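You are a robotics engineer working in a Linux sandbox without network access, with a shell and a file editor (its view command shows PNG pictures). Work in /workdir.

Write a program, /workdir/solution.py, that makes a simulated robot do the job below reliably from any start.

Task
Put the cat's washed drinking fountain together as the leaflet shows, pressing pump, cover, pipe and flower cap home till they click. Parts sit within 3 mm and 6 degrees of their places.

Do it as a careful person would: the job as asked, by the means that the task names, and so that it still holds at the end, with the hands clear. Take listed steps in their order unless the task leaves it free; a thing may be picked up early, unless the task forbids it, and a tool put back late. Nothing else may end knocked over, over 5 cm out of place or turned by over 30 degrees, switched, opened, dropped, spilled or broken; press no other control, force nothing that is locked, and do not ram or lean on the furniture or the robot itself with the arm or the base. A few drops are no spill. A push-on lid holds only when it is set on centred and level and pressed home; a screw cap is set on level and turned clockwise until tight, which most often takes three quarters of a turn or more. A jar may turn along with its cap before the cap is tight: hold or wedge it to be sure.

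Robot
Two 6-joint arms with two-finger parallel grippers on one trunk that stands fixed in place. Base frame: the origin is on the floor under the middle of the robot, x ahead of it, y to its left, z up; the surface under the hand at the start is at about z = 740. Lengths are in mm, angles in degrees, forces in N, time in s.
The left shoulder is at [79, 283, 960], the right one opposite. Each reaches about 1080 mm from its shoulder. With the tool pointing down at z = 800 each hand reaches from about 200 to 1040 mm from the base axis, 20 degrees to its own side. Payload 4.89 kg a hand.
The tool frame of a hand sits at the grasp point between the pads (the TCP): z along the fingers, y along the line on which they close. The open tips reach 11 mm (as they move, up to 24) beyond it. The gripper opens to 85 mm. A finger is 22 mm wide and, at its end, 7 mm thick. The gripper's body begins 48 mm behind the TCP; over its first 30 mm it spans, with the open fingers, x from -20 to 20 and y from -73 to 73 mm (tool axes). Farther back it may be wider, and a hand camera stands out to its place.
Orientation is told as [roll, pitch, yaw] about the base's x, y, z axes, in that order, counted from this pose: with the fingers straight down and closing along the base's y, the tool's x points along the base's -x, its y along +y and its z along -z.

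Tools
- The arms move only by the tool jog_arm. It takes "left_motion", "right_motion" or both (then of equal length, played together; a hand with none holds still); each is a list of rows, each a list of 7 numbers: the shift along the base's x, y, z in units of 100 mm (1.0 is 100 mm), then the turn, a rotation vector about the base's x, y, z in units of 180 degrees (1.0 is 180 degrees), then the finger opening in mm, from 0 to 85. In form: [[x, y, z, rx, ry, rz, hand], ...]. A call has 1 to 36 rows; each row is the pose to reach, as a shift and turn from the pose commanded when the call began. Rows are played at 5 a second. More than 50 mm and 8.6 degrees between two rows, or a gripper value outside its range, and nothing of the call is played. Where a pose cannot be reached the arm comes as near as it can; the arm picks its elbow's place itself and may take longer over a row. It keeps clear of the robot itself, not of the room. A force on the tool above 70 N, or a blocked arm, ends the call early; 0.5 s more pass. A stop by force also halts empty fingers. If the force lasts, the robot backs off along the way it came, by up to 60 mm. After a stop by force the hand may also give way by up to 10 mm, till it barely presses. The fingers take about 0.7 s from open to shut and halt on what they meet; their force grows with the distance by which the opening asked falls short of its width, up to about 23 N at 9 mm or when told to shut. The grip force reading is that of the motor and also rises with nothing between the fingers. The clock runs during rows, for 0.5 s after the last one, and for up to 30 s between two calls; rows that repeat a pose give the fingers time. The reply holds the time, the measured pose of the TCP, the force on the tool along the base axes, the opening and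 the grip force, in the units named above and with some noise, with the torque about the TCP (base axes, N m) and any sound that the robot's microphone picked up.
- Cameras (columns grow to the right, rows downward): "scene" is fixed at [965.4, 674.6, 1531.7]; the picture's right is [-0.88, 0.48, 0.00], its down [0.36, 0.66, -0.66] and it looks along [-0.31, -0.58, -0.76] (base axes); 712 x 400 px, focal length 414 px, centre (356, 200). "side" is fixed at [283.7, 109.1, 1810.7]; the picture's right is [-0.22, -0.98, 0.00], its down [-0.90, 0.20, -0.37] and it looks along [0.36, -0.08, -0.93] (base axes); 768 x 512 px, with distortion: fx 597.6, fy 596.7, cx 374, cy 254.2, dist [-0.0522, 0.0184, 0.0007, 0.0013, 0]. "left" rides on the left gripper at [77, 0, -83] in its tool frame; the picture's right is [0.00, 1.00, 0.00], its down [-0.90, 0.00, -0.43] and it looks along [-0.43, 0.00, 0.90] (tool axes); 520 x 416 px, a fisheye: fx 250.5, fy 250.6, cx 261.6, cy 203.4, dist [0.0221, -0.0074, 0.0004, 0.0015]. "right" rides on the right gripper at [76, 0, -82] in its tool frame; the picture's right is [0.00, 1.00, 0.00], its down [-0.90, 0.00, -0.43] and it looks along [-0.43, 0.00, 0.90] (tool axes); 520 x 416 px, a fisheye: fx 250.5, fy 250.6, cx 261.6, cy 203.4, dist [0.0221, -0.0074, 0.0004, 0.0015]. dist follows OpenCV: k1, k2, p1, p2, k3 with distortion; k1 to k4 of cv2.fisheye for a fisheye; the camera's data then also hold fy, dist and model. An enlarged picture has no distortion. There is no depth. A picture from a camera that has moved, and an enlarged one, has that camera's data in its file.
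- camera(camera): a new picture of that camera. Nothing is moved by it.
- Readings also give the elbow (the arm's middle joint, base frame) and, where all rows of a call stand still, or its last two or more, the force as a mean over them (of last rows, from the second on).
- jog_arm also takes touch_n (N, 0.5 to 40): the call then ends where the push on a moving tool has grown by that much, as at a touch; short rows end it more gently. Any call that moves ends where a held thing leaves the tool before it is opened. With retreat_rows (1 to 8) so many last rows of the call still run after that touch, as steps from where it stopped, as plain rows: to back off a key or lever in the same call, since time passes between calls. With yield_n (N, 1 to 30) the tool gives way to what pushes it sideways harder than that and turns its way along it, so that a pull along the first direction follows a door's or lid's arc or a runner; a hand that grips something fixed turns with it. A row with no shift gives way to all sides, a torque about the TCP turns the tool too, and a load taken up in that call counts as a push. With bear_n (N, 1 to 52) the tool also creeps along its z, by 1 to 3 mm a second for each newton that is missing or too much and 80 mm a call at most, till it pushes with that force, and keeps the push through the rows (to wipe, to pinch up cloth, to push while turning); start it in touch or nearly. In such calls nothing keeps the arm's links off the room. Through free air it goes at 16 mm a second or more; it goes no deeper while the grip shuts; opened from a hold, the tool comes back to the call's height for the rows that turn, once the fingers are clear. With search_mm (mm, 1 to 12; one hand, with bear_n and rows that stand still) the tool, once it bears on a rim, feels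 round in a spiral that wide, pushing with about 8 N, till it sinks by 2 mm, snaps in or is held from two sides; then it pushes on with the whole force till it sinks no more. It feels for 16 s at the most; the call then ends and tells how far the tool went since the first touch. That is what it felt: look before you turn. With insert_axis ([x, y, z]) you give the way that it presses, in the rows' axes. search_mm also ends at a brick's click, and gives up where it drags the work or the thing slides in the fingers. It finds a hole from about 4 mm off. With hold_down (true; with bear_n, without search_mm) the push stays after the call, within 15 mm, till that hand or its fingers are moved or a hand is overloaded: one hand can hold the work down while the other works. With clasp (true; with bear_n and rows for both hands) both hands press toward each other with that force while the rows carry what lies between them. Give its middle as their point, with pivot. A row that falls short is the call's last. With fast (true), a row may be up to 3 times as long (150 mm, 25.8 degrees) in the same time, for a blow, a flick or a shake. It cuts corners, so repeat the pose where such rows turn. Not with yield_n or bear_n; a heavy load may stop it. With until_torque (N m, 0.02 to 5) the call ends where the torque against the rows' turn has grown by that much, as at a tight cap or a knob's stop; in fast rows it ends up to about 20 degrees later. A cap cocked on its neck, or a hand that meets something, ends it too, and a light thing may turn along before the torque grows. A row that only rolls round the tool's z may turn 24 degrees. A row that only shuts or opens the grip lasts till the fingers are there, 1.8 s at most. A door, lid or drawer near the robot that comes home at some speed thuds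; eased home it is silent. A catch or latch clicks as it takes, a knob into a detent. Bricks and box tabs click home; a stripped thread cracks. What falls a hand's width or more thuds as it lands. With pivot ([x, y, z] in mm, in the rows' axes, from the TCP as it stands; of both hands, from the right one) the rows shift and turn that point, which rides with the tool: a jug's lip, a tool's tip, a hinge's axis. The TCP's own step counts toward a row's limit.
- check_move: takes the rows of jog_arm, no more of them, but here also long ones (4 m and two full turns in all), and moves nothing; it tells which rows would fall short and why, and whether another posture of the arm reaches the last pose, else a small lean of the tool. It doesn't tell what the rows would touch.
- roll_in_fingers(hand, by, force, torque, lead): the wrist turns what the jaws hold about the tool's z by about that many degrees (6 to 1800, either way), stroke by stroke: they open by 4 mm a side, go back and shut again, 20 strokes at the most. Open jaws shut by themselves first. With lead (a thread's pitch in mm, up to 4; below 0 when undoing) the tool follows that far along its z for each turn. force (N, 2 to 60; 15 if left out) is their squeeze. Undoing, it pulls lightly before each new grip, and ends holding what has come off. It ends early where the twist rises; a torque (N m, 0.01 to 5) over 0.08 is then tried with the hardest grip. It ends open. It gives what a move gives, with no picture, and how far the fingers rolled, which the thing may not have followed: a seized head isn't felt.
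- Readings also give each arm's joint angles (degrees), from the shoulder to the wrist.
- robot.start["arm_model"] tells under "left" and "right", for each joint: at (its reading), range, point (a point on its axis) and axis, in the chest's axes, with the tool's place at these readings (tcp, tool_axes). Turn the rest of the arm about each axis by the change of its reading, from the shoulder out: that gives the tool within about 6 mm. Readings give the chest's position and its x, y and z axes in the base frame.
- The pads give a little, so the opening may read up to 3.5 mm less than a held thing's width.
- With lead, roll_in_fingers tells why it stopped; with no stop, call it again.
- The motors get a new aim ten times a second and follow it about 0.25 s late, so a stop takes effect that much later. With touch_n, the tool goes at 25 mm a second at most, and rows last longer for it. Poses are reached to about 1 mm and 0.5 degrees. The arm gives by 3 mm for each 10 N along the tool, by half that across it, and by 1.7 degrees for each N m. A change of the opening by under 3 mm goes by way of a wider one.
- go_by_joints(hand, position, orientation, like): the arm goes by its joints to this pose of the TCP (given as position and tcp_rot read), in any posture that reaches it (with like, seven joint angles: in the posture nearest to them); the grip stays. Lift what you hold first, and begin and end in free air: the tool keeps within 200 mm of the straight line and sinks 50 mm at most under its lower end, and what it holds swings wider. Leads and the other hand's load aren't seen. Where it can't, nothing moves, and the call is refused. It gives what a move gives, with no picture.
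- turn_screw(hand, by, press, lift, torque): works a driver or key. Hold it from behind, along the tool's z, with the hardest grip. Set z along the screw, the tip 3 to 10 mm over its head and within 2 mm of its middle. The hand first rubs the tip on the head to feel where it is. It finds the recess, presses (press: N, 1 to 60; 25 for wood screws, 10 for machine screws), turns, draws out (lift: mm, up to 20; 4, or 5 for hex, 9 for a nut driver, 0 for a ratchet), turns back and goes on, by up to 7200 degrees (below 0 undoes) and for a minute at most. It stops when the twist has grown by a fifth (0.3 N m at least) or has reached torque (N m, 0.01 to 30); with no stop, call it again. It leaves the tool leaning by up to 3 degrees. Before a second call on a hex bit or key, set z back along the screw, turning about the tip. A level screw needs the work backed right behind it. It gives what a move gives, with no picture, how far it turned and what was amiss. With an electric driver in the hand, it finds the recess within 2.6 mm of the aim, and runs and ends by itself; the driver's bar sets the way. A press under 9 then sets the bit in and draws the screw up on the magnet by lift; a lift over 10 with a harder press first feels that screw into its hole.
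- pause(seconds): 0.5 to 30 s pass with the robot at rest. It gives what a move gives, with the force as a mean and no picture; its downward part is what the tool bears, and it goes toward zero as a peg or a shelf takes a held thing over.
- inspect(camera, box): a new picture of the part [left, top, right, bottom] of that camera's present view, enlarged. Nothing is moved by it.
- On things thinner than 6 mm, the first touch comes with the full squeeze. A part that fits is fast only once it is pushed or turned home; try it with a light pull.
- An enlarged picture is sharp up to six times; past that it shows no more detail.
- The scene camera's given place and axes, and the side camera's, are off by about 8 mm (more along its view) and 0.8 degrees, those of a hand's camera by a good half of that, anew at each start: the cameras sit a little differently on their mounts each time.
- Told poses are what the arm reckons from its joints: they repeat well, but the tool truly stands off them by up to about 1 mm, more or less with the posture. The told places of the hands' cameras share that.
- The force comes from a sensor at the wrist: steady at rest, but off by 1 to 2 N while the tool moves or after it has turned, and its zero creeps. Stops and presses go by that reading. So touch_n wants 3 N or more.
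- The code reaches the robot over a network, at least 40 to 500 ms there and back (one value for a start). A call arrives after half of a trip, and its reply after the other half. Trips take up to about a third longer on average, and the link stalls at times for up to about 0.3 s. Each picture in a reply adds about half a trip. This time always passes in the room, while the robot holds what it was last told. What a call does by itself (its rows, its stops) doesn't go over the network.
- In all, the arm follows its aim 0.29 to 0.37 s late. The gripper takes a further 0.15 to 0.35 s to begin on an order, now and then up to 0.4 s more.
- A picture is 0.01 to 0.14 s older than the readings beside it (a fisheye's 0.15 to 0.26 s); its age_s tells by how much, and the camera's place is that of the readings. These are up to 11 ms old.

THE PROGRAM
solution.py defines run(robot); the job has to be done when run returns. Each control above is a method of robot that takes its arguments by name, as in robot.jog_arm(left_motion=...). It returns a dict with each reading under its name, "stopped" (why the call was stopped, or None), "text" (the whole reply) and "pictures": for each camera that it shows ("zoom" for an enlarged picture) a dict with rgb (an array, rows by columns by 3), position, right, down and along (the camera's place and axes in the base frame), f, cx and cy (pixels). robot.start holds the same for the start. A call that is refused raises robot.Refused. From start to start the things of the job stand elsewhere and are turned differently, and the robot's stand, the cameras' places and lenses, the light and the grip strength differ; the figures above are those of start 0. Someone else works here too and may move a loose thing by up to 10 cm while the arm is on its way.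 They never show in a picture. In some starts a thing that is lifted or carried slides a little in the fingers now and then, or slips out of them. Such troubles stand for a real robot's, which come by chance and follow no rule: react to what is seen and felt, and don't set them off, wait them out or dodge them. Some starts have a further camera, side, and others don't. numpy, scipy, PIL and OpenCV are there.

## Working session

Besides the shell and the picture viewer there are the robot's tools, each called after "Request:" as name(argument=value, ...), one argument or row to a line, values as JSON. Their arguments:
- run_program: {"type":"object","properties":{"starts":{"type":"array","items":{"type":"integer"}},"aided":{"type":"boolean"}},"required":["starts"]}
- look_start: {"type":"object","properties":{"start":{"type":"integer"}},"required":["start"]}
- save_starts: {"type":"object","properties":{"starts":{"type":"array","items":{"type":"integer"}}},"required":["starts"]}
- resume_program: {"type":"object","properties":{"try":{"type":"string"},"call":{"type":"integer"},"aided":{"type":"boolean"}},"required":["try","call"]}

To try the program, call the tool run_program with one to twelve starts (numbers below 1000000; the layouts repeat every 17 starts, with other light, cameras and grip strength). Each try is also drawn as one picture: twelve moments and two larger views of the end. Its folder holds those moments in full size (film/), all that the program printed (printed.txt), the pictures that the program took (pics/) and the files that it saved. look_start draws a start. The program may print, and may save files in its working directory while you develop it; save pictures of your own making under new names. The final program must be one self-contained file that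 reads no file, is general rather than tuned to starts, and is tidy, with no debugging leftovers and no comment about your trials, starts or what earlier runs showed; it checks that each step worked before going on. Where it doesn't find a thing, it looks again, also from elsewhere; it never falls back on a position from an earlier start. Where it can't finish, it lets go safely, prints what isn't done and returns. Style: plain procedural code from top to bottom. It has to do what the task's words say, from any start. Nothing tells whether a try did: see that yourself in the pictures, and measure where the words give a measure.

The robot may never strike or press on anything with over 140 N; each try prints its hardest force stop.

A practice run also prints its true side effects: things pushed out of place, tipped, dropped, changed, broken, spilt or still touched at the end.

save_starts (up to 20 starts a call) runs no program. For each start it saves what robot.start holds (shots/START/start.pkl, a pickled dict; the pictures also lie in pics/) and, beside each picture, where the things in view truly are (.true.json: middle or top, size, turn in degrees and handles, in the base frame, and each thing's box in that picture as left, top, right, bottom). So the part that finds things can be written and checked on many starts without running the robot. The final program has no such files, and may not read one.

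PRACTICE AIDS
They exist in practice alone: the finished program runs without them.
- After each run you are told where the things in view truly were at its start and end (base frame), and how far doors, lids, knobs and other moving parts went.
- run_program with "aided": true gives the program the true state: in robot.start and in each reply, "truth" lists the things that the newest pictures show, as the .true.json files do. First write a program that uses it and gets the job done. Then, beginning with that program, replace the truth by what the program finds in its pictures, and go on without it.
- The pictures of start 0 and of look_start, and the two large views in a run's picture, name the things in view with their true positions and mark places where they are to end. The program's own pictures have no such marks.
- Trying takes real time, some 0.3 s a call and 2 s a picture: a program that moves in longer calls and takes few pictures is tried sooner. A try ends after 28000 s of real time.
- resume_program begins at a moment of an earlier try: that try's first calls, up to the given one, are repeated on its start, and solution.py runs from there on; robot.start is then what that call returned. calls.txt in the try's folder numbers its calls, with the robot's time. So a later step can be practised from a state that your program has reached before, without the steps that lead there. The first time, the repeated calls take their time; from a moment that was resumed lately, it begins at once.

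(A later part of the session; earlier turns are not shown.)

```bash
cd /workdir; wc -l src/*; cat src/4_find.py
```

```text
   110 src/1_geometry.py
   173 src/2_shapes.py
   319 src/3_vision.py
   189 src/4_find.py
   278 src/5_motion.py
   248 src/6_plan.py
   574 src/7_work.py
    56 src/base.py
    55 src/collect1.py
    41 src/collect2.py
   110 src/hooks.py
  2153 total

# ---------------------------------------------------------------- finding loose parts

RESTING, PROPPED = (5, 5, 2, 4, 4, 8), (6, 6, 8, 7, 7, 8)
PLATES = ("tray", "lid")
DRUMS = ("motor", "cover", "sleeve", "pod")
TURNABLE = ("motor", "impeller", "cover", "pod", "cap")


def beyond_board(board, points):
    """How far points lie outside the board's ends and outside its long sides."""
    return abs(carry(inverse(board), points)[..., :2]) - BOARD_SIZE[:2] / 2


def ground_under(board, points):
    return board[2, 3] - BOARD_SIZE[2] * (beyond_board(board, points).max(-1) > 0)


def poses_over(kind, point, stances, grain):
    """Poses over a point, for each lean and level of the lowest edge, spun in steps of grain mm."""
    part, poses = SHAPES[kind], []
    spins = max(1, round(np.radians(part["period"]) * part["radius"] / grain))
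    for lean, level in stances:
        for spin in np.arange(spins) * part["period"] / spins:
            axes = turn(lean) @ turn([0, 0, spin])
            foot = np.r_[point[:2] - axes[:2, 2] * part["height"] / 2, level - (part["edges"][:, :3] @ axes[2]).min()]
            poses.append(frame(foot, axes))
    return poses


def resting_poses(board, kind, point):
    """The ways in which a part may stand near a point: upright or aslant on the board's edge."""
    radius, beyond = SHAPES[kind]["radius"], beyond_board(board, point)
    top, table = board[2, 3], board[2, 3] - BOARD_SIZE[2]
    levels = [top] * bool(beyond.max() < 14) + [table] * bool(beyond.max() > -6)
    stances = [(np.zeros(3), level) for level in levels]
    for axis in np.flatnonzero(abs(beyond - 6) < radius + 4):
        outward = board[:3, axis] * np.sign(carry(inverse(board), point)[axis])
        least = np.degrees(np.arcsin(BOARD_SIZE[2] / 2 / radius))
        stances += [(tilt * np.cross(UP, outward), table) for tilt in least * np.array([1, 1.4, 1.8, 2.3]) if tilt < 52]
    return poses_over(kind, point, stances, 4.5)


def propped_poses(kind, point, level):
    """A rough sample of the ways in which a fallen part may lie or lean on something."""
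    step, grain = (8, 200) if kind in PLATES else (15, 9)
    steepest = 180 if kind in TURNABLE else 90 if kind in REVERSIBLE else 40 if kind in PLATES else 60
    stances = [(tilt * toward(way), level) for tilt in range(0, steepest + 1, step)
               for way in np.linspace(0, 360, 1 + int(360 / step * np.sin(np.radians(tilt))), endpoint=False)]
    return poses_over(kind, point, stances, grain)


def tumble(view, kind, pose, others):
    """Fits a part of which the lean, the spin and the distance are known only roughly."""
    sight = unit(pose[:3, 3] - view["camera"][:3, 3])
    for step in np.array([1, 0.5]) * (4 if kind in PLATES else 7):
        spins = spun(pose, np.degrees(0.5 * step / SHAPES[kind]["radius"]), SHAPES[kind]["period"] or 1)
        pose = search(view, kind, spins, 8, others)[0][1]
        guesses = [shifted(turned_about(pose, middle_of(kind, pose), [x, y, 0]), 2.5 * depth * sight)
                   for x, y, depth in step * (np.array(list(np.ndindex(3, 3, 3))) - 1)]
        pose = search(view, kind, guesses, 8, others)[0][1]
    return polish(view, kind, snap(view, kind, pose, PROPPED, others), PROPPED, others)


def looks_like(view, kind, point):
    """Whether a coloured part's hue shows near a point."""
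    if SHAPES[kind]["hue"] is None:
        return True
    least, greatest, vivid = SHAPES[kind]["hue"]
    steps = np.linspace(-1, 1, 31) * (SHAPES[kind]["radius"] + 8)
    hsv = cv2.cvtColor(from_above(view, point + grid(steps, steps, 0))[0] / 255, cv2.COLOR_RGB2HSV)
    return np.mean((hsv[..., 0] > least) & (hsv[..., 0] < greatest) & (hsv[..., 1] > vivid)) > 0.02


def covers(parts, view, point, share=1.0):
    """Whether one of the parts, or that share of its width, stands where the view shows a point."""
    for kind, pose in parts:
        corners = carry(pose, SHAPES[kind]["edges"][:, :3] * [share, share, 1])
        hull = cv2.convexHull(pixels(view, corners).astype(np.float32))
        if cv2.pointPolygonTest(hull, tuple(map(float, pixels(view, point))), False) > 0:
            return True
    return False


def busy_spots(board, views):
    """Points over the table round which edges run all ways, each with the view that shows it best."""
    ends = BOARD_SIZE[:2] / 2 + 130
    points = carry(board, grid(np.arange(-ends[0], ends[0], 2.0), np.arange(-ends[1], ends[1] - 60, 2.0), 10))
    middles, energies = [], []
    for view in views:
        field, shrink = edges_at(view, 0.7, view["aim"])
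        sigma = 8.0 / shrink / pixel_size(view, view["aim"])
        energy = cv2.GaussianBlur(abs(field), (0, 0), sigma) - abs(blurred(field, sigma))
        seen = ndimage.binary_erosion(in_sight(view, points), iterations=4)
        energies.append(sample(energy, pixels(view, points) / shrink) * seen)
        middles.append(ndimage.distance_transform_edt(seen))
    spots = []
    for view, energy, middle in zip(views, energies, middles):
        peaks = (energy == ndimage.maximum_filter(energy, 15)) & (energy > 0.065)
        spots += [(view, point) for point in points[peaks & (middle > 0.75 * np.max(middles, 0))]]
    return spots


def find_parts(board, spots, wanted, known):
    """Looks for standing parts (one entry a piece) away from the known ones; gives the found and the missing."""
    found, missing = [], list(wanted)
    for kinds in (PLATES, SHAPES):
        spots, fits = [spot for spot in spots if not covers(known + found, *spot)], []
        for kind in set(kinds) & set(missing):
            rough = []
            for view, point in spots:
                if looks_like(view, kind, point):
                    guesses = resting_poses(board, kind, along_sight(view, kind, point, board[2, 3]))
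                    rough += [(*fit, view) for fit in search(view, kind, guesses, leeway(kind))[:2]]
            for _, pose, view in sorted(rough, key=lambda fit: -fit[0])[:4 + 4 * missing.count(kind)]:
                fits.append((*snap(view, kind, pose, RESTING), kind, view))
        for score, pose, kind, view in sorted(fits, key=lambda fit: -fit[0]):
            if kind in missing and score > 0.45 and not overlaps(known + found, kind, pose):
                found.append((kind, grounded(board, view, kind, pose)))
                missing.remove(kind)
                note('found', kind, round(score, 2), middle_of(kind, pose).round(), round(tilt_of(pose)))  #DBG
    return found, missing


def fallen_poses(job, spots, kind, each):
    """Where a part may lie at the spots, whatever way up and on whatever part; with their support, best first."""
    parts, bowl, rough = job["built"] + job["loose"], job["built"][:1], []
    alike = [part for part in job["loose"] if part[0] in DRUMS] + [part for part in job["built"] if part[0] == kind]

    def free(view, pose):
        return not overlaps(parts, kind, pose) and not covers(alike, view, middle_of(kind, pose), 0.6)

    for view, point in spots:
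        if looks_like(view, kind, point) and not covers(alike, view, point):
            skin = skin_of(parts, point)
            behind = np.linalg.norm(np.cross(skin - point, unit(point - view["camera"][:3, 3])), axis=1) < 4
            level = skin[behind, 2].max(initial=ground_under(job["board"], point))
            guesses = propped_poses(kind, along_sight(view, kind, point, level), level)
            fits = (fit for fit in search(view, kind, guesses, leeway(kind), bowl) if free(view, fit[1]))
            rough += [(*fit, view) for _, fit in zip(range(each), fits)]
    fits = [(*tumble(view, kind, pose, bowl), view) for _, pose, view in sorted(rough, key=lambda fit: -fit[0])[:16]]
    fits = sorted([(score, pose) for score, pose, view in fits if free(view, pose)], key=lambda fit: -fit[0])
    note('cand', kind, len(spots), [(round(score, 2), *middle_of(kind, pose).round(), round(tilt_of(pose))) for score, pose in fits[:6]])  #DBG
    return fits


def joint_fit(views, kind, pose, others):
    """Fits a pose from one of the views to all of them; gives the least support and the pose."""
    sights = [unit(pose[:3, 3] - view["camera"][:3, 3]) for view in views]
    guesses = [shifted(pose, depth * sight) for sight in sights for depth in np.arange(-24, 25, 2)]
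    pose = max(guesses, key=lambda guess: min(search(view, kind, [guess], 1.5, others)[0][0] for view in views))
    pose = refine(views, kind, pose, PROPPED, CLOSING_IN, others)
    return min(snap(view, kind, pose, (0.7, 0.7, 0.7, 1, 1, 1), others)[0] for view in views), pose


def turned_over(view, kind, pose, others):
    """Whether the picture suits a fitted part better end over end. A pod is speckled on its top alone."""
    twin, sight = pose @ end_over_end(kind), unit(middle_of(kind, pose) - view["camera"][:3, 3])
    if kind == "pod":
        facing = -sight @ pose[:3, 2]
        spots = grid(*[np.linspace(-11, 11, 23)] * 2, SHAPES[kind]["height"])
        shades = from_above(view, carry(pose if facing > 0 else twin, spots))[0].mean(-1)
        return abs(facing) > 0.35 and (facing > 0) != (np.median(abs(np.diff(shades))) > 0.04 * shades.mean())
    return kind in TURNABLE \
        and best_fit(view, kind, [twin], 5, PROPPED, others)[0] > snap(view, kind, pose, PROPPED, others)[0] + 0.08


def leeway(kind):
    """How far from a busy spot the middle of a part may be."""
    return min(14 + 0.6 * span_of(kind), 36)


def grounded(board, view, kind, pose):
    """A pose moved along the line of sight till the part rests on the board or the table."""
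    lowest, sight = lowest_of(kind, pose), pose[:3, 3] - view["camera"][:3, 3]
    level = min(board[2, 3], board[2, 3] - BOARD_SIZE[2], key=lambda z: abs(z - lowest))
    return shifted(pose, (level - lowest) / sight[2] * sight)


def along_sight(view, kind, point, level):
    """The point on the same line of sight at the height where a part on that level shows most edges."""
    sight = point - view["camera"][:3, 3]
    return point + sight / sight[2] * (level + 0.75 * SHAPES[kind]["height"] - point[2])


def overlaps(parts, kind, pose):
    """Whether a part would stand where one of the parts does."""
    return any(np.linalg.norm(middle_of(kind, pose) - middle_of(other, place))
               < min(SHAPES[kind]["radius"], SHAPES[other]["radius"], 22) for other, place in parts if other != "bowl")
```

```bash
cd /workdir; cat src/7_work.py
```

```text
# ---------------------------------------------------------------- taking bearings

def nearest_hand(job, point):
    return min(HANDS, key=lambda hand: np.linalg.norm(job["arms"][hand]["base"] - point))


def calibrate(job, hand, bowl):
    """Learns how a hand's camera sits on its mount, from four sides of the bowl; gives the bowl's pose or None."""
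    arm, views = job["arms"][hand], []
    arm["correction"] = np.eye(4)
    for angles in ((-80, 0, 0), (0, 0, 20), (0, -10, -20), (80, 0, 0)):
        travel(job, hand, vantage(arm, middle_of("bowl", bowl), 280, *angles))
        view = look_at(job, hand, middle_of("bowl", bowl), 115)
        sight = unit(view["aim"] - view["camera"][:3, 3])
        guesses = [shifted(bowl, depth * sight) for depth in range(-27, 28, 3)]
        view["support"], view["bowl"] = best_fit(view, "bowl", guesses, 35, (10, 10, 10, 1, 1, 1))
        note('bowl view', round(view['support'], 2))  #DBG
        snapshot(view, [('bowl', view['bowl'])], f"bowl {view['support']:.2f}")  #DBG
        if view["support"] < 0.25:
            return None
        bowl = frame(view["bowl"][:3, 3] + (bowl - view["bowl"])[2, 3] / sight[2] * sight)
        views.append(view)
    arm["correction"], bowl, quality = fit_mount(views, bowl)
    note('calibrated', hand, arm['correction'][:3, 3], turn_vector(arm['correction'][:3, :3]), bowl[:3, 3], quality)  #DBG
    return bowl if quality > max(0.36, 0.7 * max(view["support"] for view in views)) else None


def find_board(job, hand, bowl):
    views = []
    for yaw in (0, 50, -50):
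        travel(job, hand, vantage(job["arms"][hand], bowl[:3, 3] - [40, 0, 0], 430, yaw))
        views.append(look_wide(job, hand))
        score, board = fit_board(views, bowl)
        note('board', score, board[:3, 3], heading(board[:3, 0]))  #DBG
        if score > 0.2:
            return board
    raise RuntimeError("the board wasn't found")


def take_bearings(job):
    """Finds the bowl, calibrates both hand cameras on it and finds the board."""
    pictures = {name: job["robot"].camera(camera=name)["pictures"][name] if job["setbacks"] else picture
                for name, picture in job["robot"].start["pictures"].items()}
    views = [hand_view(job, name, picture) if name in HANDS else new_view(picture, told_camera(picture))
             for name, picture in pictures.items()]
    for point in bowl_places(views):
        if any(np.linalg.norm(point - arm["base"]) > 1080 for arm in job["arms"].values()):
            continue
        first = nearest_hand(job, point)
        bowl = calibrate(job, HANDS[first == "left"], frame(point))
        bowl = bowl if bowl is None else calibrate(job, first, bowl)
        if bowl is not None:
            job["board"] = find_board(job, first, bowl)
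            job["built"] = [("bowl", frame(bowl[:3, 3], job["board"][:3, :3]))]
            return
    for hand in HANDS:
        park(job, hand)
    raise RuntimeError("the bowl wasn't found")


def look_over(job, point, yaw):
    """Four sharp views of the table round a point."""
    hand = nearest_hand(job, point)
    travel(job, hand, vantage(job["arms"][hand], point, 400, yaw))
    return [look_at(job, hand, point + job["board"][:3, :2] @ (x, y), 145) for x in (-80, 80) for y in (-90, 90)]


def survey(job):
    """Looks over the table for all parts that aren't built in, each time from other places."""
    along, across, yaw = ((0, -20, 0), (40, -50, 35), (-40, 20, -35))[job["surveys"] % 3]
    points = [carry(job["board"], [x + along, across, 0]) for x in (-320, 0, 320)]
    points.sort(key=lambda point: nearest_hand(job, point) != job["hand"])
    views = [view for point in points for view in look_over(job, point, yaw)]
    if job["surveys"] == 0:
        x, y, _ = BOARD_SIZE / 2
        job["board"] = refine_board(views, job["board"])
        job["rim"] = carry(job["board"], trace([(x, y, 0), (-x, y, 0), (-x, -y, 0), (x, -y, 0), (x, y, 0)], 4)[:, :3])
        job["built"] = [("bowl", frame(built(job, "bowl")[:3, 3], job["board"][:3, :3]))]
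    spots, job["surveys"] = busy_spots(job["board"], views), job["surveys"] + 1
    found, missing = find_parts(job["board"], spots, ORDER[len(job["built"]) - 1:], job["built"] + job["pegs"])
    job["loose"] = found + [part for part in job["loose"] if part[0] in missing and not overlaps(found, *part)]
    for view in views: snapshot(view, job['loose'], 'survey')  #DBG
    checkpoint(job, 'survey')  #DBG
    for kind in dict.fromkeys(missing):
        if sum(name == kind for name, _ in job["built"] + job["loose"]) < ORDER.count(kind):
            hunt(job, kind, spots)
    job["astray"] = False


def two_views(job, point, radius):
    """Close views of a place from two sides, or none where neither hand gets there."""
    for hand in sorted(HANDS, key=lambda hand: hand != nearest_hand(job, point)):
        arm, views = job["arms"][hand], []
        for yaws in ((-75, 75), (-20, 100), (-100, 20)):
            try:
                poses = [vantage(arm, point, 310, yaw) for yaw in yaws]
            except RuntimeError:
                continue
            if strain(arm, *poses) < np.inf:
                for pose in poses:
                    travel(job, hand, pose)
                    views.append(look_at(job, hand, point, radius))
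                return views
    return []


def fallen_near(job, kind, views, point, reach):
    """The pose of a part that two views agree on within reach of a point, or None."""
    offsets = [offset for offset in grid(*[np.arange(-90, 91, 30.0)] * 2, 0).reshape(-1, 3)
               if np.linalg.norm(offset) <= reach]
    hints = fallen_poses(job, [(view, point + offset) for view in views for offset in offsets], kind, 2 if reach else 6)
    fits = [joint_fit(views, kind, pose, job["built"]) for _, pose in hints]
    note('hunt', kind, point.round(), [(round(score, 2), *middle_of(kind, pose).round(), round(tilt_of(pose))) for score, pose in sorted(fits, key=lambda f: -f[0])[:4]])  #DBG
    for view in views: snapshot(view, [(kind, pose) for _, pose in sorted(fits, key=lambda f: -f[0])[:1]], f'hunt {kind}')  #DBG
    for score, pose in sorted(fits, key=lambda fit: -fit[0]):
        if score > 0.38 and not overlaps(job["built"] + job["loose"], kind, pose) \
                and lowest_of(kind, pose) > ground_under(job["board"], carry(pose, SHAPES[kind]["skin"])).min() - 4:
            view = max(views, key=lambda view: abs(unit(pose[:3, 3] - view["camera"][:3, 3]) @ pose[:3, 2]))
            return pose @ end_over_end(kind) if turned_over(view, kind, pose, job["built"]) else pose
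    return None


def hunt(job, kind, spots):
    """Looks closely for a part that doesn't stand free: round where it was last, then where a survey hints at it."""
    bowl, last = built(job, "bowl")[:3, 3], job["last seen"]
    places = [(middle_of(kind, pose), 0) for _, pose in fallen_poses(job, spots, kind, 2)]
    places = [(point, reach) for i, (point, reach) in enumerate(places)
              if all(np.linalg.norm((point - other)[:2]) > 25 for other, _ in places[:i])][:3]
    if last is not None:
        over_bowl = np.linalg.norm((last - bowl)[:2]) < 110
        places.insert(1, (bowl + 40 * UP if over_bowl else np.r_[last[:2], bowl[2] + 10], 90))
    for point, reach in places:
        views = two_views(job, point, span_of(kind) + max(reach, 35))
        pose = fallen_near(job, kind, views, point, reach) if views else None
        if pose is not None:
            job["loose"].append((kind, pose))
            return


def sight_fountain(job, hand, mate, in_hand=()):
    """Corrects the poses of the built parts, and closely that of one of them; gives how far the fountain was off."""
    large = "bowl" if built(job, "lid") is None else "lid"

    def others(kind):
        return all_but(job, built(job, kind)) + list(in_hand)

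    for radius, within in ((105, 8), (220, 120)):
        view = look_at(job, hand, middle_of(large, built(job, large)) + 20 * UP, radius)
        score, pose = best_fit(view, large, [built(job, large)], within, (3, 3, 1.5, 0.15, 0.15, 1),
                               others(large) if within < 10 else in_hand)
        snapshot(view, [(large, pose)], f'sight {large} {score:.2f}')  #DBG
        if score > 0.33:
            break
    else:
        raise RuntimeError("the fountain isn't where it was")
    shift = pose[:3, 3] - built(job, large)[:3, 3]
    note('sight', large, round(score, 2), shift, pose[:3, 3])  #DBG
    job["built"] = [(kind, shifted(place, shift)) for kind, place in job["built"]]
    if mate != large and np.linalg.norm(shift) < 6:
        guess, top = built(job, mate), SHAPES[mate]["height"] * UP
        view = look_at(job, hand, carry(guess, top), SHAPES[mate]["radius"] + 14)
        score, pose = best_fit(view, mate, [guess], 3, (1, 1, 0.15, 0.3, 0.3, 2), others(mate))
        off = (carry(pose, top) - carry(guess, top)) * [1, 1, 0]
        note('mate', mate, round(score, 2), carry(pose, SHAPES[mate]['height'] * UP) - carry(guess, SHAPES[mate]['height'] * UP), swing(UP, pose[:3, 2]))  #DBG
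        snapshot(view, [(mate, pose)], f'mate {mate} {score:.2f}')  #DBG
        if score > 0.25 and np.linalg.norm(off) < (1.5 if mate == "tray" else 4):
            pose = standing(guess[:3, 3] + off, pose)
            job["built"] = [(kind, pose if kind == mate else place) for kind, place in job["built"]]
    return np.linalg.norm(shift)


# ---------------------------------------------------------------- taking a part

def follow(tool, old, new):
    """Moves a tool pose along with a part, leaving the part's spin aside."""
    return shifted(turned_about(tool, old[:3, 3], swing(old[:3, 2], new[:3, 2])), new[:3, 3] - old[:3, 3])


def look_at_loose(job, hand, kind, pose):
    """A close fit of a loose part near where it was seen."""
    middle, others = middle_of(kind, pose), all_but(job)
    view = look_at(job, hand, middle, span_of(kind) + 18)
    guesses = [pose] + [guess for guess in resting_poses(job["board"], kind, middle)
                        if guess[:3, 2] @ pose[:3, 2] > 0.85 and abs(guess[2, 3] - pose[2, 3]) < 15]
    score, pose = best_fit(view, kind, guesses, 13, RESTING, others)
    if tilt_of(pose) < np.degrees(3.5 / SHAPES[kind]["radius"]):
        level = turned_about(pose, middle_of(kind, pose), swing(pose[:3, 2], UP))
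        fit = snap(view, kind, level, (3, 3, 1.5, 0.1, 0.1, 5), others)
        score, pose = fit if fit[0] > score - 0.1 else (score, pose)
    note('loose', kind, round(score, 2), pose[:3, 3], round(tilt_of(pose), 1))  #DBG
    snapshot(view, [(kind, pose)], f'loose {kind} {score:.2f}')  #DBG
    if score < 0.36:
        raise RuntimeError(f"the {kind} isn't where it was")
    if turned_over(view, kind, pose, others):
        job["loose"].append((kind, pose @ end_over_end(kind)))
        job["astray"] = False
        raise RuntimeError(f"the {kind} lies the other way up")
    return pose


def holds(job, hand, kind):
    return -5 < job["reply"][hand + "_gripper_width"] - GRIPS[kind][0] < 3


def look_in_hand(job):
    """Finds the pose of the held part in the tool frame."""
    hand, kind, held = job["hand"], job["load"], job["held"]
    if not holds(job, hand, kind):
        raise RuntimeError(f"the {kind} has slipped")
    pads, fits = np.array([0, 0, tip_reach(GRIPS[kind][0]) - 4]), []
    for spread in (1, 2.5):
        view = look_at(job, hand, middle_of(kind, tool_of(job, hand) @ held), span_of(kind) + 9 * spread)
        others = [(name, inverse(view["tool"]) @ pose) for name, pose in job["built"]]
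        view.update(camera=inverse(view["tool"]) @ view["camera"], tool=np.eye(4))
        guesses = [shifted(turned_about(held, pads, [0, pitch * spread, 0]), [0, 0, slide * spread])
                   for pitch in (0, -5, 5, -11, 11, -18, 18) for slide in (0, -2.5, 2.5, 5)]
        fits.append(best_fit(view, kind, guesses, 7 * spread, IN_FINGERS, others))
        snapshot(view, [(kind, fits[-1][1])], f'held {kind} {fits[-1][0]:.2f}')  #DBG
        if fits[-1][0] > 0.45:
            break
    score, seen = max(fits, key=lambda fit: fit[0])
    note('held', kind, round(score, 2), seen[:3, 3], 'moved', seen[:3, 3] - held[:3, 3], swing(held[:3, 2], seen[:3, 2]))  #DBG
    if score < 0.3:
        raise RuntimeError(f"the {kind} doesn't show in the fingers")
    job["held"] = seen


def choose_grip(job, kind, poses, seats):
    """The easiest grip on one of some parts: for one of the seats or, failing that, for a clear spot."""
    for places, most_pitch in chain([(seats, 32)] * bool(seats), rests_for(job, kind, poses[:1])):
        plans = [plan_grip(job, kind, pose, places, most_pitch) for pose in poses]
        if any(plans):
            return min(filter(None, plans), key=lambda plan: plan["cost"])
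    plan = plan_grab(job, kind, poses[0])
    if plan is None:
        job["astray"] = True
        raise RuntimeError(f"there is no way to grip the {kind}")
    return plan


def take(job, kind, plan):
    """Goes to a part, grips it and lifts it. Till that has worked, the part counts as astray."""
    hand, grasp, pose = plan["hand"], plan["grasp"], plan["pose"]
    note('plan', kind, hand, round(plan['cost'], 1), 'lean', round(angle_between(-grasp[:3, 2], UP)), 'pitch', round(angle_between(-grasp[:3, 2], pose[:3, 2])), plan['opening'])  #DBG
    for place in ("loose", "built"):
        job[place] = [part for part in job[place] if part[1] is not plan["seen"]]
    job["astray"], job["last seen"], job["arms"][hand]["opening"] = True, grasp[:3, 3], 85.0
    job["failed grasps"].append((hand, grasp))
    travel(job, hand, hover_over(grasp))
    for near in (False, True):
        if near:
            job["arms"][hand]["opening"] = min(plan["opening"], 85)
            x, _, z = carry(inverse(grasp) @ pose, SHAPES[kind]["skin"]).T
            move(job, hand, grasp @ frame([0, 0, z[abs(x) < 15].min() - tip_reach(GRIPS[kind][0]) - 22]))
        seen = look_at_loose(job, hand, kind, pose)
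        grasp, pose = follow(grasp, pose, seen), seen
    way = grasp[:3, 2]
    distance = (grasp[:3, 3] - tool_of(job, hand)[:3, 3]) @ way - 8
    move(job, hand, shifted(grasp, -distance * way))
    if feel_along(job, hand, way, distance, 3, 7):
        raise RuntimeError(f"the fingers met something on their way to the {kind}")
    held = inverse(tool_of(job, hand)) @ pose
    width = set_fingers(job, hand, 0, 5)
    note('gripped', kind, job['reply'][hand + '_gripper_width'], job['reply'][hand + '_gripper_force'], 'miss', tool_of(job, hand)[:3, 3] - grasp[:3, 3])  #DBG
    if not (width > 4 if plan["rough"] else holds(job, hand, kind)):
        raise RuntimeError(f"the fingers missed the {kind}")
    job.update(load=kind, held=held, astray=False, misses=0)
    job["failed grasps"].pop()
    if kind == "pipe" and tilt_of(pose) < 5 and not job["pegs"]:
        job["pegs"] = [("peg", frame(pose[:3, 3]))]
    move(job, hand, shifted(tool_of(job, hand), 20 * UP), pace=8)
    move(job, hand, carrying_pose(job, tool_of(job, hand)), pace=25)
    if plan["rough"]:
        set_aside(job, as_it_hangs=True)
    else:
        look_in_hand(job)


def let_go(job):
    """Opens the fingers a little, lifts them clear and opens them wide."""
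    hand = job["hand"]
    set_fingers(job, hand, job["reply"][hand + "_gripper_width"] + 9.5, 5)
    if job["load"]:
        job["last seen"], job["load"] = (tool_of(job, hand) @ job["held"])[:3, 3], None
    move(job, hand, raised(tool_of(job, hand)))
    set_fingers(job, hand, 85)


def set_aside(job, as_it_hangs=False):
    """Puts the held part down on a clear spot, as nearly upright as the hand can; only then is its pose known."""
    hand, kind, held = job["hand"], job["load"], job["held"]
    tool, spots, seat = tool_of(job, hand), clear_spots(job, kind, all_but(job)), None
    if not spots:
        raise RuntimeError(f"there is no room for the {kind}")
    roll = posture(job["arms"][hand], tool)[1]
    for seats, _ in () if as_it_hangs else rests_for(job, kind):
        _, setting, seat = best_setting(job, hand, kind, inverse(held), seats, roll,
                                        skin_of(all_but(job), seats[0][:3, 3]))
        if setting is not None:
            break
    else:
        setting = frame(spots[0], tool_axes(yaw_and_lean(tool)[0]))
        lowest = min(lowest_of(kind, setting @ held), setting[2, 3] - 24)
        setting = shifted(setting, (job["board"][2, 3] - lowest) * UP)
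    note('aside', kind, setting[:3, 3], seat is not None and round(tilt_of(seat)), 'lean', round(angle_between(-setting[:3, 2], UP)))  #DBG
    travel(job, hand, shifted(setting, 25 * UP))
    for _ in range(2):
        if feel_along(job, hand, -UP, 30, 1.5, 6):
            break
    if seat is not None and tilt_of(seat) < 5:
        job["loose"].append((kind, seat))
    else:
        job["astray"] = True
    let_go(job)


# ---------------------------------------------------------------- putting a part in

# The part that it goes onto, and heights of its foot over the board: where the two meet, where it is
# let go and where it is home. Motor and cover are pushed till they click. A side force of little over
# 1 N on the top of the pipe pops the cover off, so the last parts are let go early and slide home.
SEATS = {"motor": ("bowl", 9.8, 0, 6), "impeller": ("motor", 32, 16.5, 14), "cover": ("motor", 32, 22, 28),
         "sleeve": ("cover", 44, 12, 10), "pipe": ("cover", 55, 48, 44), "tray": ("pipe", 128, 53.5, 52),
         "pod": ("tray", 60, 56.5, 55), "lid": ("pipe", 128, 67.5, 66), "collar": ("pipe", 128, 126, 92),
         "ring": ("pipe", 128, 126, 106), "cap": ("pipe", 128, 126, 121)}
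LIGHT_TOUCH, FIRM_TOUCH = 1.25, 4.0
PRESSES = (1.5, 3.5, 5.5, 7.5, 9.5, 12)
IN_FINGERS = (4, 1, 4, 2, 8, 5)


def pockets(job):
    return [carry(built(job, "tray"), toward(angle) * POCKET_RADIUS) for angle in (90, 210, 330)]


def seats_for(job, kind):
    """The poses in which the next part of a kind may be let go."""
    base = shifted(built(job, "bowl"), max(SEATS[kind][2:]) * UP)
    places = [base]
    if kind == "pod":
        places = [frame(np.r_[pocket[:2], base[2, 3]]) for pocket in pockets(job)]
        places = [place for place in places if not overlaps([p for p in job["built"] if p[0] == "pod"], kind, place)]
    return [seat for place in places for seat in spun(place, SHAPES[kind]["period"] if kind in KEYED else 15)]


def setting_for(tool, held, kind, seat):
    """The tool pose nearest to the given one that has the held part on the seat."""
    axes = (tool @ held)[:3, :3]
    axes = turn(swing(axes[:, 2], seat[:3, 2])) @ axes
    if kind in KEYED:
        axes = axes @ turn([0, 0, wrap(heading(axes.T @ seat[:3, 0]), SHAPES[kind]["period"])])
    return frame(seat[:3, 3], axes) @ inverse(held)


def sighting_pose(job, setting):
    """A pose near the way down from which the camera sees past the held part to its mate."""
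    hand, kind, held = job["hand"], job["load"], job["held"]
    arm, mate = job["arms"][hand], SEATS[kind][0]
    top = max(carry(pose, SHAPES[name]["skin"])[:, 2].max() for name, pose in all_but(job))
    above = shifted(setting, (top + 14 + 12 * job["misses"] - (setting @ held)[2, 3]) * UP)
    options = [(-1, above)]
    for distance in np.array([0.5, 1, 1.3]) * (SHAPES[kind]["radius"] + 28):
        for tool in (shifted(above, distance * toward(angle)) for angle in range(0, 360, 30)):
            if crowding(job, hand, tool, (GRIPS[kind][0],), NO_POINTS, NO_POINTS) + strain(arm, tool) < np.inf \
                    and carry(inverse(job["board"]), tool[:3, 3])[1] + SHAPES[kind]["radius"] < 185:
                view = {"picture": arm["lens"], "camera": tool @ arm["mount"], "tool": tool, "opening": GRIPS[kind][0]}
                of_mate, of_bowl = (shown_edges(view, name, built(job, name), [(kind, tool @ held)], 3)[3]
                                    for name in (mate, "bowl"))
                options.append((min(of_mate, 0.95) + 0.5 * of_bowl - distance / 500, tool))
    return max(options, key=lambda option: option[0])[1]


def mouth_for(job, kind, seat):
    """The seat, centred on the mate's mouth as that was last seen, and at the board's height."""
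    mouths = pockets(job) if kind == "pod" else [built(job, SEATS[kind][0])[:3, 3]]
    mouth = min(mouths, key=lambda point: np.linalg.norm(point - seat[:3, 3]))
    return frame(np.r_[mouth[:2], built(job, "bowl")[2, 3]], seat[:3, :3])


def line_up(job, goal, top):
    """Brings the held part straight down from a height to a pose; looks that it hasn't slid in the fingers."""
    hand, kind = job["hand"], job["load"]
    for _ in range(5):
        slide(job, hand, max(top - (tool_of(job, hand) @ job["held"])[2, 3], 0), 10)
        setting = setting_for(tool_of(job, hand), job["held"], kind, goal)
        settle(job, hand, shifted(setting, (top - goal[2, 3]) * UP), job["held"][:3, 3])
        slide(job, hand, goal[2, 3] - (tool_of(job, hand) @ job["held"])[2, 3] + 6)
        look_in_hand(job)
        part = tool_of(job, hand) @ job["held"]
        note('lined up', kind, part[:3, 3] - goal[:3, 3], round(tilt_of(part), 1))  #DBG
        if np.linalg.norm((part - goal)[:2, 3]) < 0.75 and tilt_of(part) < 1.5:
            return slide(job, hand, (goal - part)[2, 3])
    raise RuntimeError(f"the {kind} doesn't stay still in the fingers")


def thread_on(job, mouth):
    """Feels the held part over its mate; where it catches, it tries again a little toward the side force.

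    The lid is felt further down than the others, past the step in its bore where its plate meets its hub.
    """
    hand, kind = job["hand"], job["load"]
    mate, entry, release, home = SEATS[kind]
    top, start = (tool_of(job, hand) @ job["held"])[2, 3], entry + RUN_UP
    threaded = entry - (12 if kind == "lid" else 4)
    steps = round(start - (release if entry - release < 11 else threaded))
    force, side_force = (2.5, LIGHT_TOUCH) if mate == "pipe" else (10 if release < home else 6, FIRM_TOUCH)
    for _ in range(3):
        line_up(job, shifted(mouth, start * UP), top)
        done, push = ease_down(job, hand, steps, force, side_force)
        if kind in job["clicked"] or start - done < home + 1.5 or (done == steps and push[2] < force):
            return start - done
        ease_up(job, hand, done - 2)
        # A press makes the arm give way outward, which shows as a side force of its own.
        outward = toward(posture(job["arms"][hand], tool_of(job, hand))[0])
        aside = push * [1, 1, 0] + (0.08 if mate == "pipe" else 0.28) * push[2] * outward
        foot = (tool_of(job, hand) @ job["held"])[:3, 3]
        mouth = frame(np.r_[foot[:2], mouth[2, 3]] + 0.8 * unit(aside), mouth[:3, :3])
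        note('nudge', aside)  #DBG
    raise RuntimeError(f"the {kind} doesn't go in")


def put_in(job):
    """Sets the held part in its place."""
    hand, kind = job["hand"], job["load"]
    mate, _, release, home = SEATS[kind]
    seats, roll = seats_for(job, kind), posture(job["arms"][hand], tool_of(job, hand))[1]
    _, setting, seat = best_setting(job, hand, kind, inverse(job["held"]), seats, roll,
                                    skin_of(all_but(job), seats[0][:3, 3]))
    if setting is None:
        return set_aside(job)
    travel(job, hand, sighting_pose(job, setting))
    if sight_fountain(job, hand, mate, [(kind, tool_of(job, hand) @ job["held"])]) >= 6:
        return None
    mouth, job["pushed"] = mouth_for(job, kind, seat), kind
    height = thread_on(job, mouth)
    if height > max(release, home) + 2:
        run_down(job, hand, height - release)
    note('down', kind, (tool_of(job, hand) @ job['held'])[:3, 3] - mouth[:3, 3] - home * UP)  #DBG
    part = tool_of(job, hand) @ job["held"]
    job["astray"] = True
    let_go(job)
    check_placed(job, kind, standing(mouth[:3, 3] + home * UP, part), max(part[2, 3] - mouth[2, 3] - home, 0))
    job["astray"] = False
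    checkpoint(job, kind)  #DBG


def check_placed(job, kind, home, drop):
    """Looks that a part is home, if need be from other sides; a part that isn't counts as loose again."""
    hand, fits = job["hand"], []
    guesses = [shifted(home, rise * UP) for rise in np.arange(0, drop + 7, 3)]
    for yaw in (None, 60, -60):
        if yaw:
            travel(job, hand, vantage(job["arms"][hand], middle_of(kind, home), 270, yaw))
        view = look_at(job, hand, middle_of(kind, home), span_of(kind) + 12 + drop / 2)
        fits.append(best_fit(view, kind, guesses, 5, (1, 1, 2, 2, 2, 5), job["built"]))
        score, pose = fits[-1]
        spin = wrap(heading(pose[:3, 0]) - heading(job["board"][:3, 0]), SHAPES[kind]["period"]) if kind in KEYED else 0
        note('placed', kind, round(score, 2), pose[:3, 3] - home[:3, 3], round(tilt_of(pose), 1), round(spin, 1))  #DBG
        snapshot(view, [(kind, pose)], f'placed {kind} {score:.2f}')  #DBG
        if score > 0.33 and np.linalg.norm(pose[:3, 3] - home[:3, 3]) < 2.7 and max(tilt_of(pose), abs(spin)) < 4.5:
            job["built"].append((kind, home))
            return
    if kind in job["clicked"]:
        job["built"].append((kind, home))
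        return
    score, pose = max(fits, key=lambda fit: fit[0])
    if score > 0.4:
        job["loose"].append((kind, pose))
        job["astray"] = False
    raise RuntimeError(f"the {kind} isn't in its place")


def press_home(job, kind):
    """Presses a built part with the fingertips and lets it go, each time a little harder, till it clicks."""
    hand, tool, opening = plan_press(job, kind)
    before, slack = built(job, kind), unfastened(job)
    job["arms"][hand]["opening"] = 85.0
    travel(job, hand, raised(tool))
    if sight_fountain(job, hand, kind) >= 6:
        return
    tool = shifted(tool, built(job, kind)[:3, 3] - before[:3, 3])
    set_fingers(job, hand, opening, 4)
    settle(job, hand, raised(tool), [0, 0, tip_reach(opening)])
    slide(job, hand, (tool - tool_of(job, hand))[2, 3] + RUN_UP)
    job["pushed"] = kind
    for force in PRESSES:
        done, _ = ease_down(job, hand, RUN_UP + 12, force, LIGHT_TOUCH if kind in ("pipe", "cap") else FIRM_TOUCH)
        ease_up(job, hand, done)
        if unfastened(job) != slack:
            break
    slide(job, hand, (raised(tool) - tool_of(job, hand))[2, 3], 8)
    set_fingers(job, hand, 85)
    checkpoint(job, 'pressed_' + kind)  #DBG
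    if kind not in job["clicked"]:
        raise RuntimeError(f"the {kind} didn't click")


# ---------------------------------------------------------------- the job

def unfastened(job):
    return [kind for kind, _ in job["built"] if kind in WEAKEST_FIRST and kind not in job["clicked"]]


def still_to_do(job):
    return [f"press the {kind} home" for kind in unfastened(job)] \
        + [f"put in the {kind}" for kind in ORDER[max(len(job["built"]) - 1, 0):]]


def back_off(job):
    """After a setback: lifts the hand clear, with the part if it still has it."""
    hand = job["hand"]
    job["misses"] += 1
    if job["load"] and holds(job, hand, job["load"]):
        move(job, hand, raised(tool_of(job, hand)), pace=10)
    else:
        job["astray"] |= bool(job["load"])
        let_go(job)
    job["stumbled"] = False


def next_step(job):
    """Does the one thing that is next."""
    slack, placed = unfastened(job), len(job["built"]) - 1
    if job["stumbled"]:
        back_off(job)
    elif not job["built"]:
        take_bearings(job)
    elif job["load"]:
        (set_aside if slack or job["misses"] > 2 else put_in)(job)
    elif job["astray"]:
        survey(job)
    elif slack and (placed <= ORDER.index("tray") or slack[0] == "cap"):
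        press_home(job, slack[0])
    elif slack:
        on_top = [part for part in job["loose"] if np.linalg.norm((part[1] - built(job, "bowl"))[:2, 3]) < 85]
        kind, pose = (job["built"] + on_top)[-1]
        take(job, kind, choose_grip(job, kind, [pose], []))
    else:
        kind = ORDER[placed]
        poses = [pose for name, pose in job["loose"] if name == kind]
        if not poses:
            job["astray"] = True
            raise RuntimeError(f"the {kind} wasn't found")
        take(job, kind, choose_grip(job, kind, poses, seats_for(job, kind)))


def run(robot):
    job = {"robot": robot, "reply": robot.start, "arms": {hand: new_arm(robot.start, hand) for hand in HANDS},
           "built": [], "loose": [], "pegs": [], "clicked": set(), "pushed": None, "hand": HANDS[0], "load": None,
           "last seen": None, "failed grasps": [], "astray": True, "stumbled": False,
           "misses": 0, "surveys": 0, "setbacks": 0}
    troubles = (RuntimeError, ValueError, IndexError, robot.Refused)
    restore(job)  #DBG
    for _ in range(150):
        if not still_to_do(job) or job["setbacks"] > 11 or ("cap" in job["clicked"] and unfastened(job)):
            break
        try:
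            next_step(job)
        except troubles as trouble:
            print("Setback:", trouble)
            note('SETBACK', repr(trouble))  #DBG
            job.update(stumbled=True, setbacks=job["setbacks"] + 1)
            checkpoint(job, 'setback')  #DBG
    try:
        if job["stumbled"]:
            back_off(job)
        if job["load"]:
            set_aside(job)
        for hand in HANDS:
            park(job, hand)
    except troubles as trouble:
        print("The hands couldn't be taken clear:", trouble)
    print("Not done: " + ", ".join(still_to_do(job)) if still_to_do(job) else "The fountain is put together.")
```

```bash
cd /workdir; cat src/2_shapes.py; sed -n 1,140p runs/052_start118/calls.txt | cut -c1-160
```

```text
# ---------------------------------------------------------------- the parts

def circle(radius, z, count, centre=(0, 0)):
    """Points and tangents, side by side, round a level circle."""
    a = (np.arange(count) + 0.5) * 2 * np.pi / count
    return np.column_stack([centre[0] + radius * np.cos(a), centre[1] + radius * np.sin(a),
                            0 * a + z, -np.sin(a), np.cos(a), 0 * a])


def trace(corners, spacing):
    """Points and tangents along a chain of straight lines."""
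    rows = []
    for a, b in zip(np.array(corners[:-1], float), np.array(corners[1:], float)):
        count = max(1, round(np.linalg.norm(b - a) / spacing))
        rows += [np.r_[a + (b - a) * (i + 0.5) / count, unit(b - a)] for i in range(count)]
    return np.array(rows)


def all_round(edges, count):
    turns = [turn([0, 0, 360 * i / count]).T for i in range(count)]
    return np.vstack([np.hstack([edges[:, :3] @ t, edges[:, 3:] @ t]) for t in turns])


def blade(half):
    """The outline of a leaf or petal, from one half of it."""
    return trace([(x, y, 2.0) for x, y in half] + [(x, -y, 2.0) for x, y in half[::-1]], 2.0)


def shape(profile, hue=None, marks=np.zeros((0, 6)), period=0, unseen=()):
    """A turned part: (radius, height) corners from below, round the outside and in at the top.

    Marks are edges that aren't round; they repeat every period degrees. A coloured part has
    a hue: the least and greatest angle and the least saturation.
    """
    profile = np.array(profile, float)
    rings = [circle(r, z, int(np.clip(r * 4, 24, 90)))
             for r, z in dict.fromkeys(map(tuple, profile)) if r > 0 and (r, z) not in unseen]
    edges = np.vstack(rings + [marks])
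    walls = [circle(r, z, int(4 + 1.3 * r)) for r, _, z, *_ in trace([(r, 0, z) for r, z in profile], 4.5)]
    return {"profile": profile, "edges": edges, "skin": np.vstack(walls + [edges])[:, :3], "hue": hue,
            "period": period, "radius": np.hypot(edges[:, 0], edges[:, 1]).max(), "height": profile[:, 1].max()}


POCKET_RADIUS = 45.8
POCKET_DOTS = [(0, 0)] + [8 * toward(a)[:2] for a in range(0, 360, 60)] \
    + [16 * toward(a)[:2] for a in range(0, 360, 30)]
POCKET = np.vstack([circle(1.75, 3.2, 4, (x, y + POCKET_RADIUS)) for x, y in POCKET_DOTS]
                   + [circle(26.3, 8.0, 30, (0, POCKET_RADIUS))])
VANE = np.vstack([trace([(2.85, 0.76, 25.7), (10.75, 0.76, 25.7), (10.75, -0.76, 25.7), (2.85, -0.76, 25.7)], 1.3),
                  trace([(10.75, 0.76, 19.2), (10.75, 0.76, 25.7)], 2.2),
                  trace([(10.75, -0.76, 19.2), (10.75, -0.76, 25.7)], 2.2)])
LEAF = blade([(12.4, 4.45), (21.75, 9.1), (30.2, 9.95), (37.05, 6), (39.9, 1.05)])
PETAL = blade([(12.35, 4), (20.35, 7.85), (27.55, 8.5), (33.55, 5.1), (35.95, 1.05)])
HUB = [(10.4, 0), (13, 0), (13, 13.85), (9.5, 13.85), (9.5, 0.9), (10.4, 0)]

SHAPES = {
    "bowl": shape([(0, 0), (83.4, 0), (84.85, 2.2), (84.85, 69.9), (83.45, 72), (81.65, 72), (80.25, 70.1),
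                   (80.25, 50.1), (73.75, 50.1), (73.75, 47.5), (80.25, 47.5), (80.25, 6.1), (23.9, 6.1),
                   (23.9, 9.8), (21.6, 9.8), (20.4, 8.0), (20.4, 6.1), (0, 6.1)]),
    "motor": shape([(0, 0), (19, 0), (19.95, 1), (19.95, 22), (16.55, 22), (16.55, 25), (15.55, 26), (8, 26),
                    (7, 25), (7, 8), (0, 8)], unseen=[(7, 8)]),
    "impeller": shape([(0, 0), (6.1, 0), (6.47, 0.4), (6.47, 18.2), (11, 18.2), (11, 19.2), (2.85, 19.2),
                       (2.85, 25.65), (0, 25.65)], (8, 42, 0.56), all_round(VANE, 8), 45, unseen=[(2.85, 19.2)]),
    "cover": shape([(3.4, 14), (17, 14), (17, 0), (19.95, 0), (19.95, 15.1), (19.15, 16), (5.8, 16),
                    (5.8, 25.95), (4.8, 26.95), (3.4, 26.95), (3.4, 14)]),
    "sleeve": shape([(22.35, 0), (28.35, 0), (29.35, 1), (29.35, 29), (28.35, 30), (22.35, 30), (20.85, 28.5),
                     (20.85, 1.4), (22.35, 0)], (205, 245, 0.36)),
    "pipe": shape([(6.9, 0), (8.2, 0), (9, 0.9), (9, 83.1), (8.2, 84), (6.9, 84), (6.03, 83.1), (6.03, 0.9),
                   (6.9, 0)]),
    "tray": shape([(10.5, 0), (78, 0), (79, 1), (79, 10), (75.8, 10), (75.8, 3), (13.95, 3), (13.95, 18.2),
                   (13.2, 19), (9.63, 19), (9.63, 0.9), (10.5, 0)], None, all_round(POCKET, 3), 120,
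                  unseen=[(75.8, 3)]),
    "pod": shape([(0, 0), (22.1, 0), (22.9, 0.8), (22.9, 14.2), (22.1, 15), (18.7, 15), (0, 15)]),
    "lid": shape([(10.5, 0), (79.5, 0), (79.5, 5), (85.7, 5), (85.7, 12.9), (82.5, 12.9), (82.5, 8), (14.95, 8),
                  (14.95, 24.9), (13.95, 25.9), (9.58, 25.9), (9.58, 0.9), (10.5, 0)], None,
                 all_round(circle(2.4, 8.1, 8, (67.6, 0)), 24), 15),
    "collar": shape(HUB, (78, 150, 0.22), all_round(LEAF, 3), 120, unseen=[(13, 0)]),
    "ring": shape(HUB, None, all_round(PETAL, 6), 60, unseen=[(13, 0)]),
    "cap": shape([(0, 9), (9.3, 9), (9.3, 0), (13, 0), (13, 10.95), (10.5, 14), (2.4, 15.6), (0, 15.6)],
                 (40, 68, 0.45)),
    "peg": shape([(0, 0), (5.5, 0), (5.5, 19), (0, 19)]),
}
REVERSIBLE = ("sleeve", "pipe")
KEYED = ("tray", "lid", "collar", "ring")
WEAKEST_FIRST = ("cover", "pipe", "motor", "cap")
ORDER = ("motor", "impeller", "cover", "sleeve", "pipe", "tray", "pod", "pod", "pod", "lid", "collar", "ring", "cap")


def middle_of(kind, pose):
    return carry(pose, [0, 0, SHAPES[kind]["height"] / 2])


def end_over_end(kind):
    return frame(SHAPES[kind]["height"] * UP, turn([180, 0, 0]))


def lowest_of(kind, pose):
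    return carry(pose, SHAPES[kind]["skin"])[:, 2].min()


def span_of(kind):
    """The radius of the ball that holds a part."""
    return np.hypot(SHAPES[kind]["radius"], SHAPES[kind]["height"] / 2)


def hidden_by(profile, points, eye):
    """Which points a turned part hides from the eye; all in the part's frame."""
    start, (dr, dz) = profile[:-1], np.diff(profile, axis=0).T
    rays = unit(eye - points)
    rise = np.where(abs(rays[:, 2:]) < 1e-4, 1e-4, rays[:, 2:])
    t0, t1 = (start[:, 1] - points[:, 2:]) / rise, dz / rise
    x0, y0 = points[:, :1] + t0 * rays[:, :1], points[:, 1:2] + t0 * rays[:, 1:2]
    x1, y1 = t1 * rays[:, :1], t1 * rays[:, 1:2]
    a = x1 * x1 + y1 * y1 - dr * dr
    b = x0 * x1 + y0 * y1 - start[:, 0] * dr
    c = x0 * x0 + y0 * y0 - start[:, 0] ** 2
    a = np.where(abs(a) < 1e-9, 1e-9, a)
    real = b * b - a * c > 0
    root = np.sqrt(np.where(real, b * b - a * c, 0))
    hidden = np.zeros(len(points), bool)
    for s in ((-b - root) / a, (-b + root) / a):
        hidden |= (real & (s >= 0) & (s <= 1) & (t0 + s * t1 > 0.3)).any(1)
    return hidden


def outline(kind, eye, every=1):
    """The edges of a part that show from the eye, with the flanks of its outer walls."""
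    profile, edges = SHAPES[kind]["profile"], [SHAPES[kind]["edges"]]
    distance = np.hypot(eye[0], eye[1])
    for (r0, z0), (r1, z1) in zip(profile[:-1], profile[1:]):
        if r0 == r1 and z1 - z0 > 5 and distance > r0 + 1:
            z = np.linspace(z0 + 1, z1 - 1, int(min((z1 - z0) / 1.2, 40)))
            for side in (-1, 1):
                x, y, _ = r0 * toward(heading(eye) + side * np.degrees(np.arccos(r0 / distance)))
                edges.append(np.column_stack([0 * z + x, 0 * z + y, z, 0 * z, 0 * z, 0 * z + 1]))
    edges = np.vstack(edges)[::every]
    return edges[~hidden_by(profile, edges[:, :3], eye)]


# ---------------------------------------------------------------- the hand

def tip_reach(opening):
    """How far the fingertips reach beyond the TCP; they swing on an arc."""
    return np.sqrt(57.15 ** 2 - (opening / 2 - 4.9) ** 2) - 32.6


def hand_boxes(opening):
    """Pads, fingers, links and body as boxes (lowest and highest corner) in the tool frame."""
    tip, half = tip_reach(opening), opening / 2
    y, z = np.linspace((half + 30, tip - 45), (70, tip - 106), 4).T
    right = np.array([[(-11, half, tip - 38), (11, half + 7.5, tip)],
                      [(-7, half, tip - 42), (7, half + 13.5, tip - 6.5)],
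                      [(-15, half + 2, tip - 56), (15, half + 22, tip - 39)]]
                     + [[(-14, half + 2, z[i + 1]), (14, y[i + 1], z[i])] for i in range(3)])
    left = right[:, ::-1] * [1, -1, 1]
    left[:, :, [0, 2]] = right[:, :, [0, 2]]
    body = np.array([[(-20, -42, -100), (20, 42, -48)], [(-39, -42, -150), (39, 42, -100)],
                     [(-57, -16, -120), (-31, 16, -79)]])
    return np.concatenate([right, left, body])


def hidden_by_hand(opening, points, eye):
    """Which points the hand hides from its own camera; all in the tool frame."""
    rays = points - eye
    rays = np.where(abs(rays) < 1e-6, 1e-6, rays)
    hidden = np.zeros(points.shape[:-1], bool)
    for low, high in hand_boxes(opening):
        a, b = (low - 0.8 - eye) / rays, (high + 0.8 - eye) / rays
        enters, leaves = np.minimum(a, b).max(-1), np.maximum(a, b).min(-1)
        hidden |= (enters < leaves) & (enters > 0) & (enters < 1)
    return hidden

1 2.9 s jog_arm
2 7.0 s jog_arm
3 7.3 s inspect
4 11.8 s jog_arm
5 12.2 s inspect
6 15.2 s jog_arm
7 15.5 s inspect
8 20.0 s jog_arm
9 20.2 s inspect
10 25.7 s jog_arm
11 29.1 s jog_arm
12 29.4 s inspect
13 33.7 s jog_arm
14 34.0 s inspect
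15 37.1 s jog_arm
16 37.4 s inspect
17 41.9 s jog_arm
18 42.2 s inspect
19 46.3 s jog_arm
20 46.6 s camera
21 49.0 s jog_arm
22 49.3 s inspect
23 49.8 s inspect
24 50.2 s inspect
25 50.7 s inspect
26 53.6 s jog_arm
27 53.9 s inspect
28 54.4 s inspect
29 54.8 s inspect
30 55.2 s inspect
31 57.8 s jog_arm
32 61.6 s jog_arm
33 61.9 s inspect
34 62.4 s inspect
35 62.9 s inspect
36 63.3 s inspect
37 96.8 s jog_arm
38 97.2 s inspect
39 102.3 s jog_arm
40 102.6 s inspect
41 106.8 s jog_arm
42 107.1 s inspect
43 109.9 s jog_arm
44 110.2 s inspect
45 112.2 s jog_arm
46 115.9 s jog_arm
47 118.5 s jog_arm
48 120.5 s jog_arm
49 122.3 s jog_arm
50 122.6 s inspect
51 127.3 s jog_arm
52 127.6 s inspect
53 129.5 s jog_arm
54 130.8 s jog_arm
55 132.8 s jog_arm
56 138.0 s jog_arm
57 138.3 s inspect
58 140.2 s jog_arm
59 141.8 s jog_arm
60 143.3 s jog_arm
61 144.9 s jog_arm
62 146.4 s jog_arm
63 148.0 s jog_arm
64 149.6 s jog_arm
65 151.1 s jog_arm
66 152.7 s jog_arm
67 154.2 s jog_arm
68 155.8 s jog_arm
69 157.3 s jog_arm
70 159.7 s jog_arm
71 161.9 s jog_arm
72 164.1 s jog_arm
73 164.3 s inspect
74 167.6 s jog_arm
75 167.9 s inspect
76 170.4 s jog_arm
77 170.7 s inspect
78 172.7 s jog_arm
79 175.7 s jog_arm
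80 178.3 s jog_arm
81 180.2 s jog_arm
82 182.0 s jog_arm
83 182.3 s inspect
84 186.6 s jog_arm
85 186.9 s inspect
86 187.7 s inspect
87 189.3 s jog_arm
88 190.7 s jog_arm
89 194.7 s jog_arm
90 195.0 s inspect
91 196.9 s jog_arm
92 198.5 s jog_arm
93 200.1 s jog_arm
94 201.7 s jog_arm
95 203.2 s jog_arm
96 204.8 s jog_arm
97 206.4 s jog_arm
98 207.9 s jog_arm
99 209.5 s jog_arm
100 211.1 s jog_arm
101 212.6 s jog_arm
102 214.2 s jog_arm
103 215.7 s jog_arm
104 217.3 s jog_arm
105 218.8 s jog_arm
106 221.2 s jog_arm
107 223.2 s jog_arm
108 225.7 s jog_arm
109 226.0 s inspect
110 228.9 s jog_arm
111 229.2 s inspect
112 232.0 s jog_arm
113 232.3 s inspect
114 234.4 s jog_arm
115 238.4 s jog_arm
116 241.0 s jog_arm
117 242.9 s jog_arm
118 244.3 s jog_arm
119 244.6 s inspect
120 248.3 s jog_arm
121 248.6 s inspect
122 249.5 s inspect
123 251.2 s jog_arm
124 252.6 s jog_arm
125 254.5 s jog_arm
126 256.5 s jog_arm
127 258.5 s jog_arm
128 262.4 s jog_arm
129 262.7 s inspect
130 264.7 s jog_arm
131 266.2 s jog_arm
132 267.8 s jog_arm
133 269.4 s jog_arm
134 271.2 s jog_arm
135 272.8 s jog_arm
136 274.3 s jog_arm
137 275.9 s jog_arm
138 277.5 s jog_arm
139 279.1 s jog_arm
140 280.6 s jog_arm
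```

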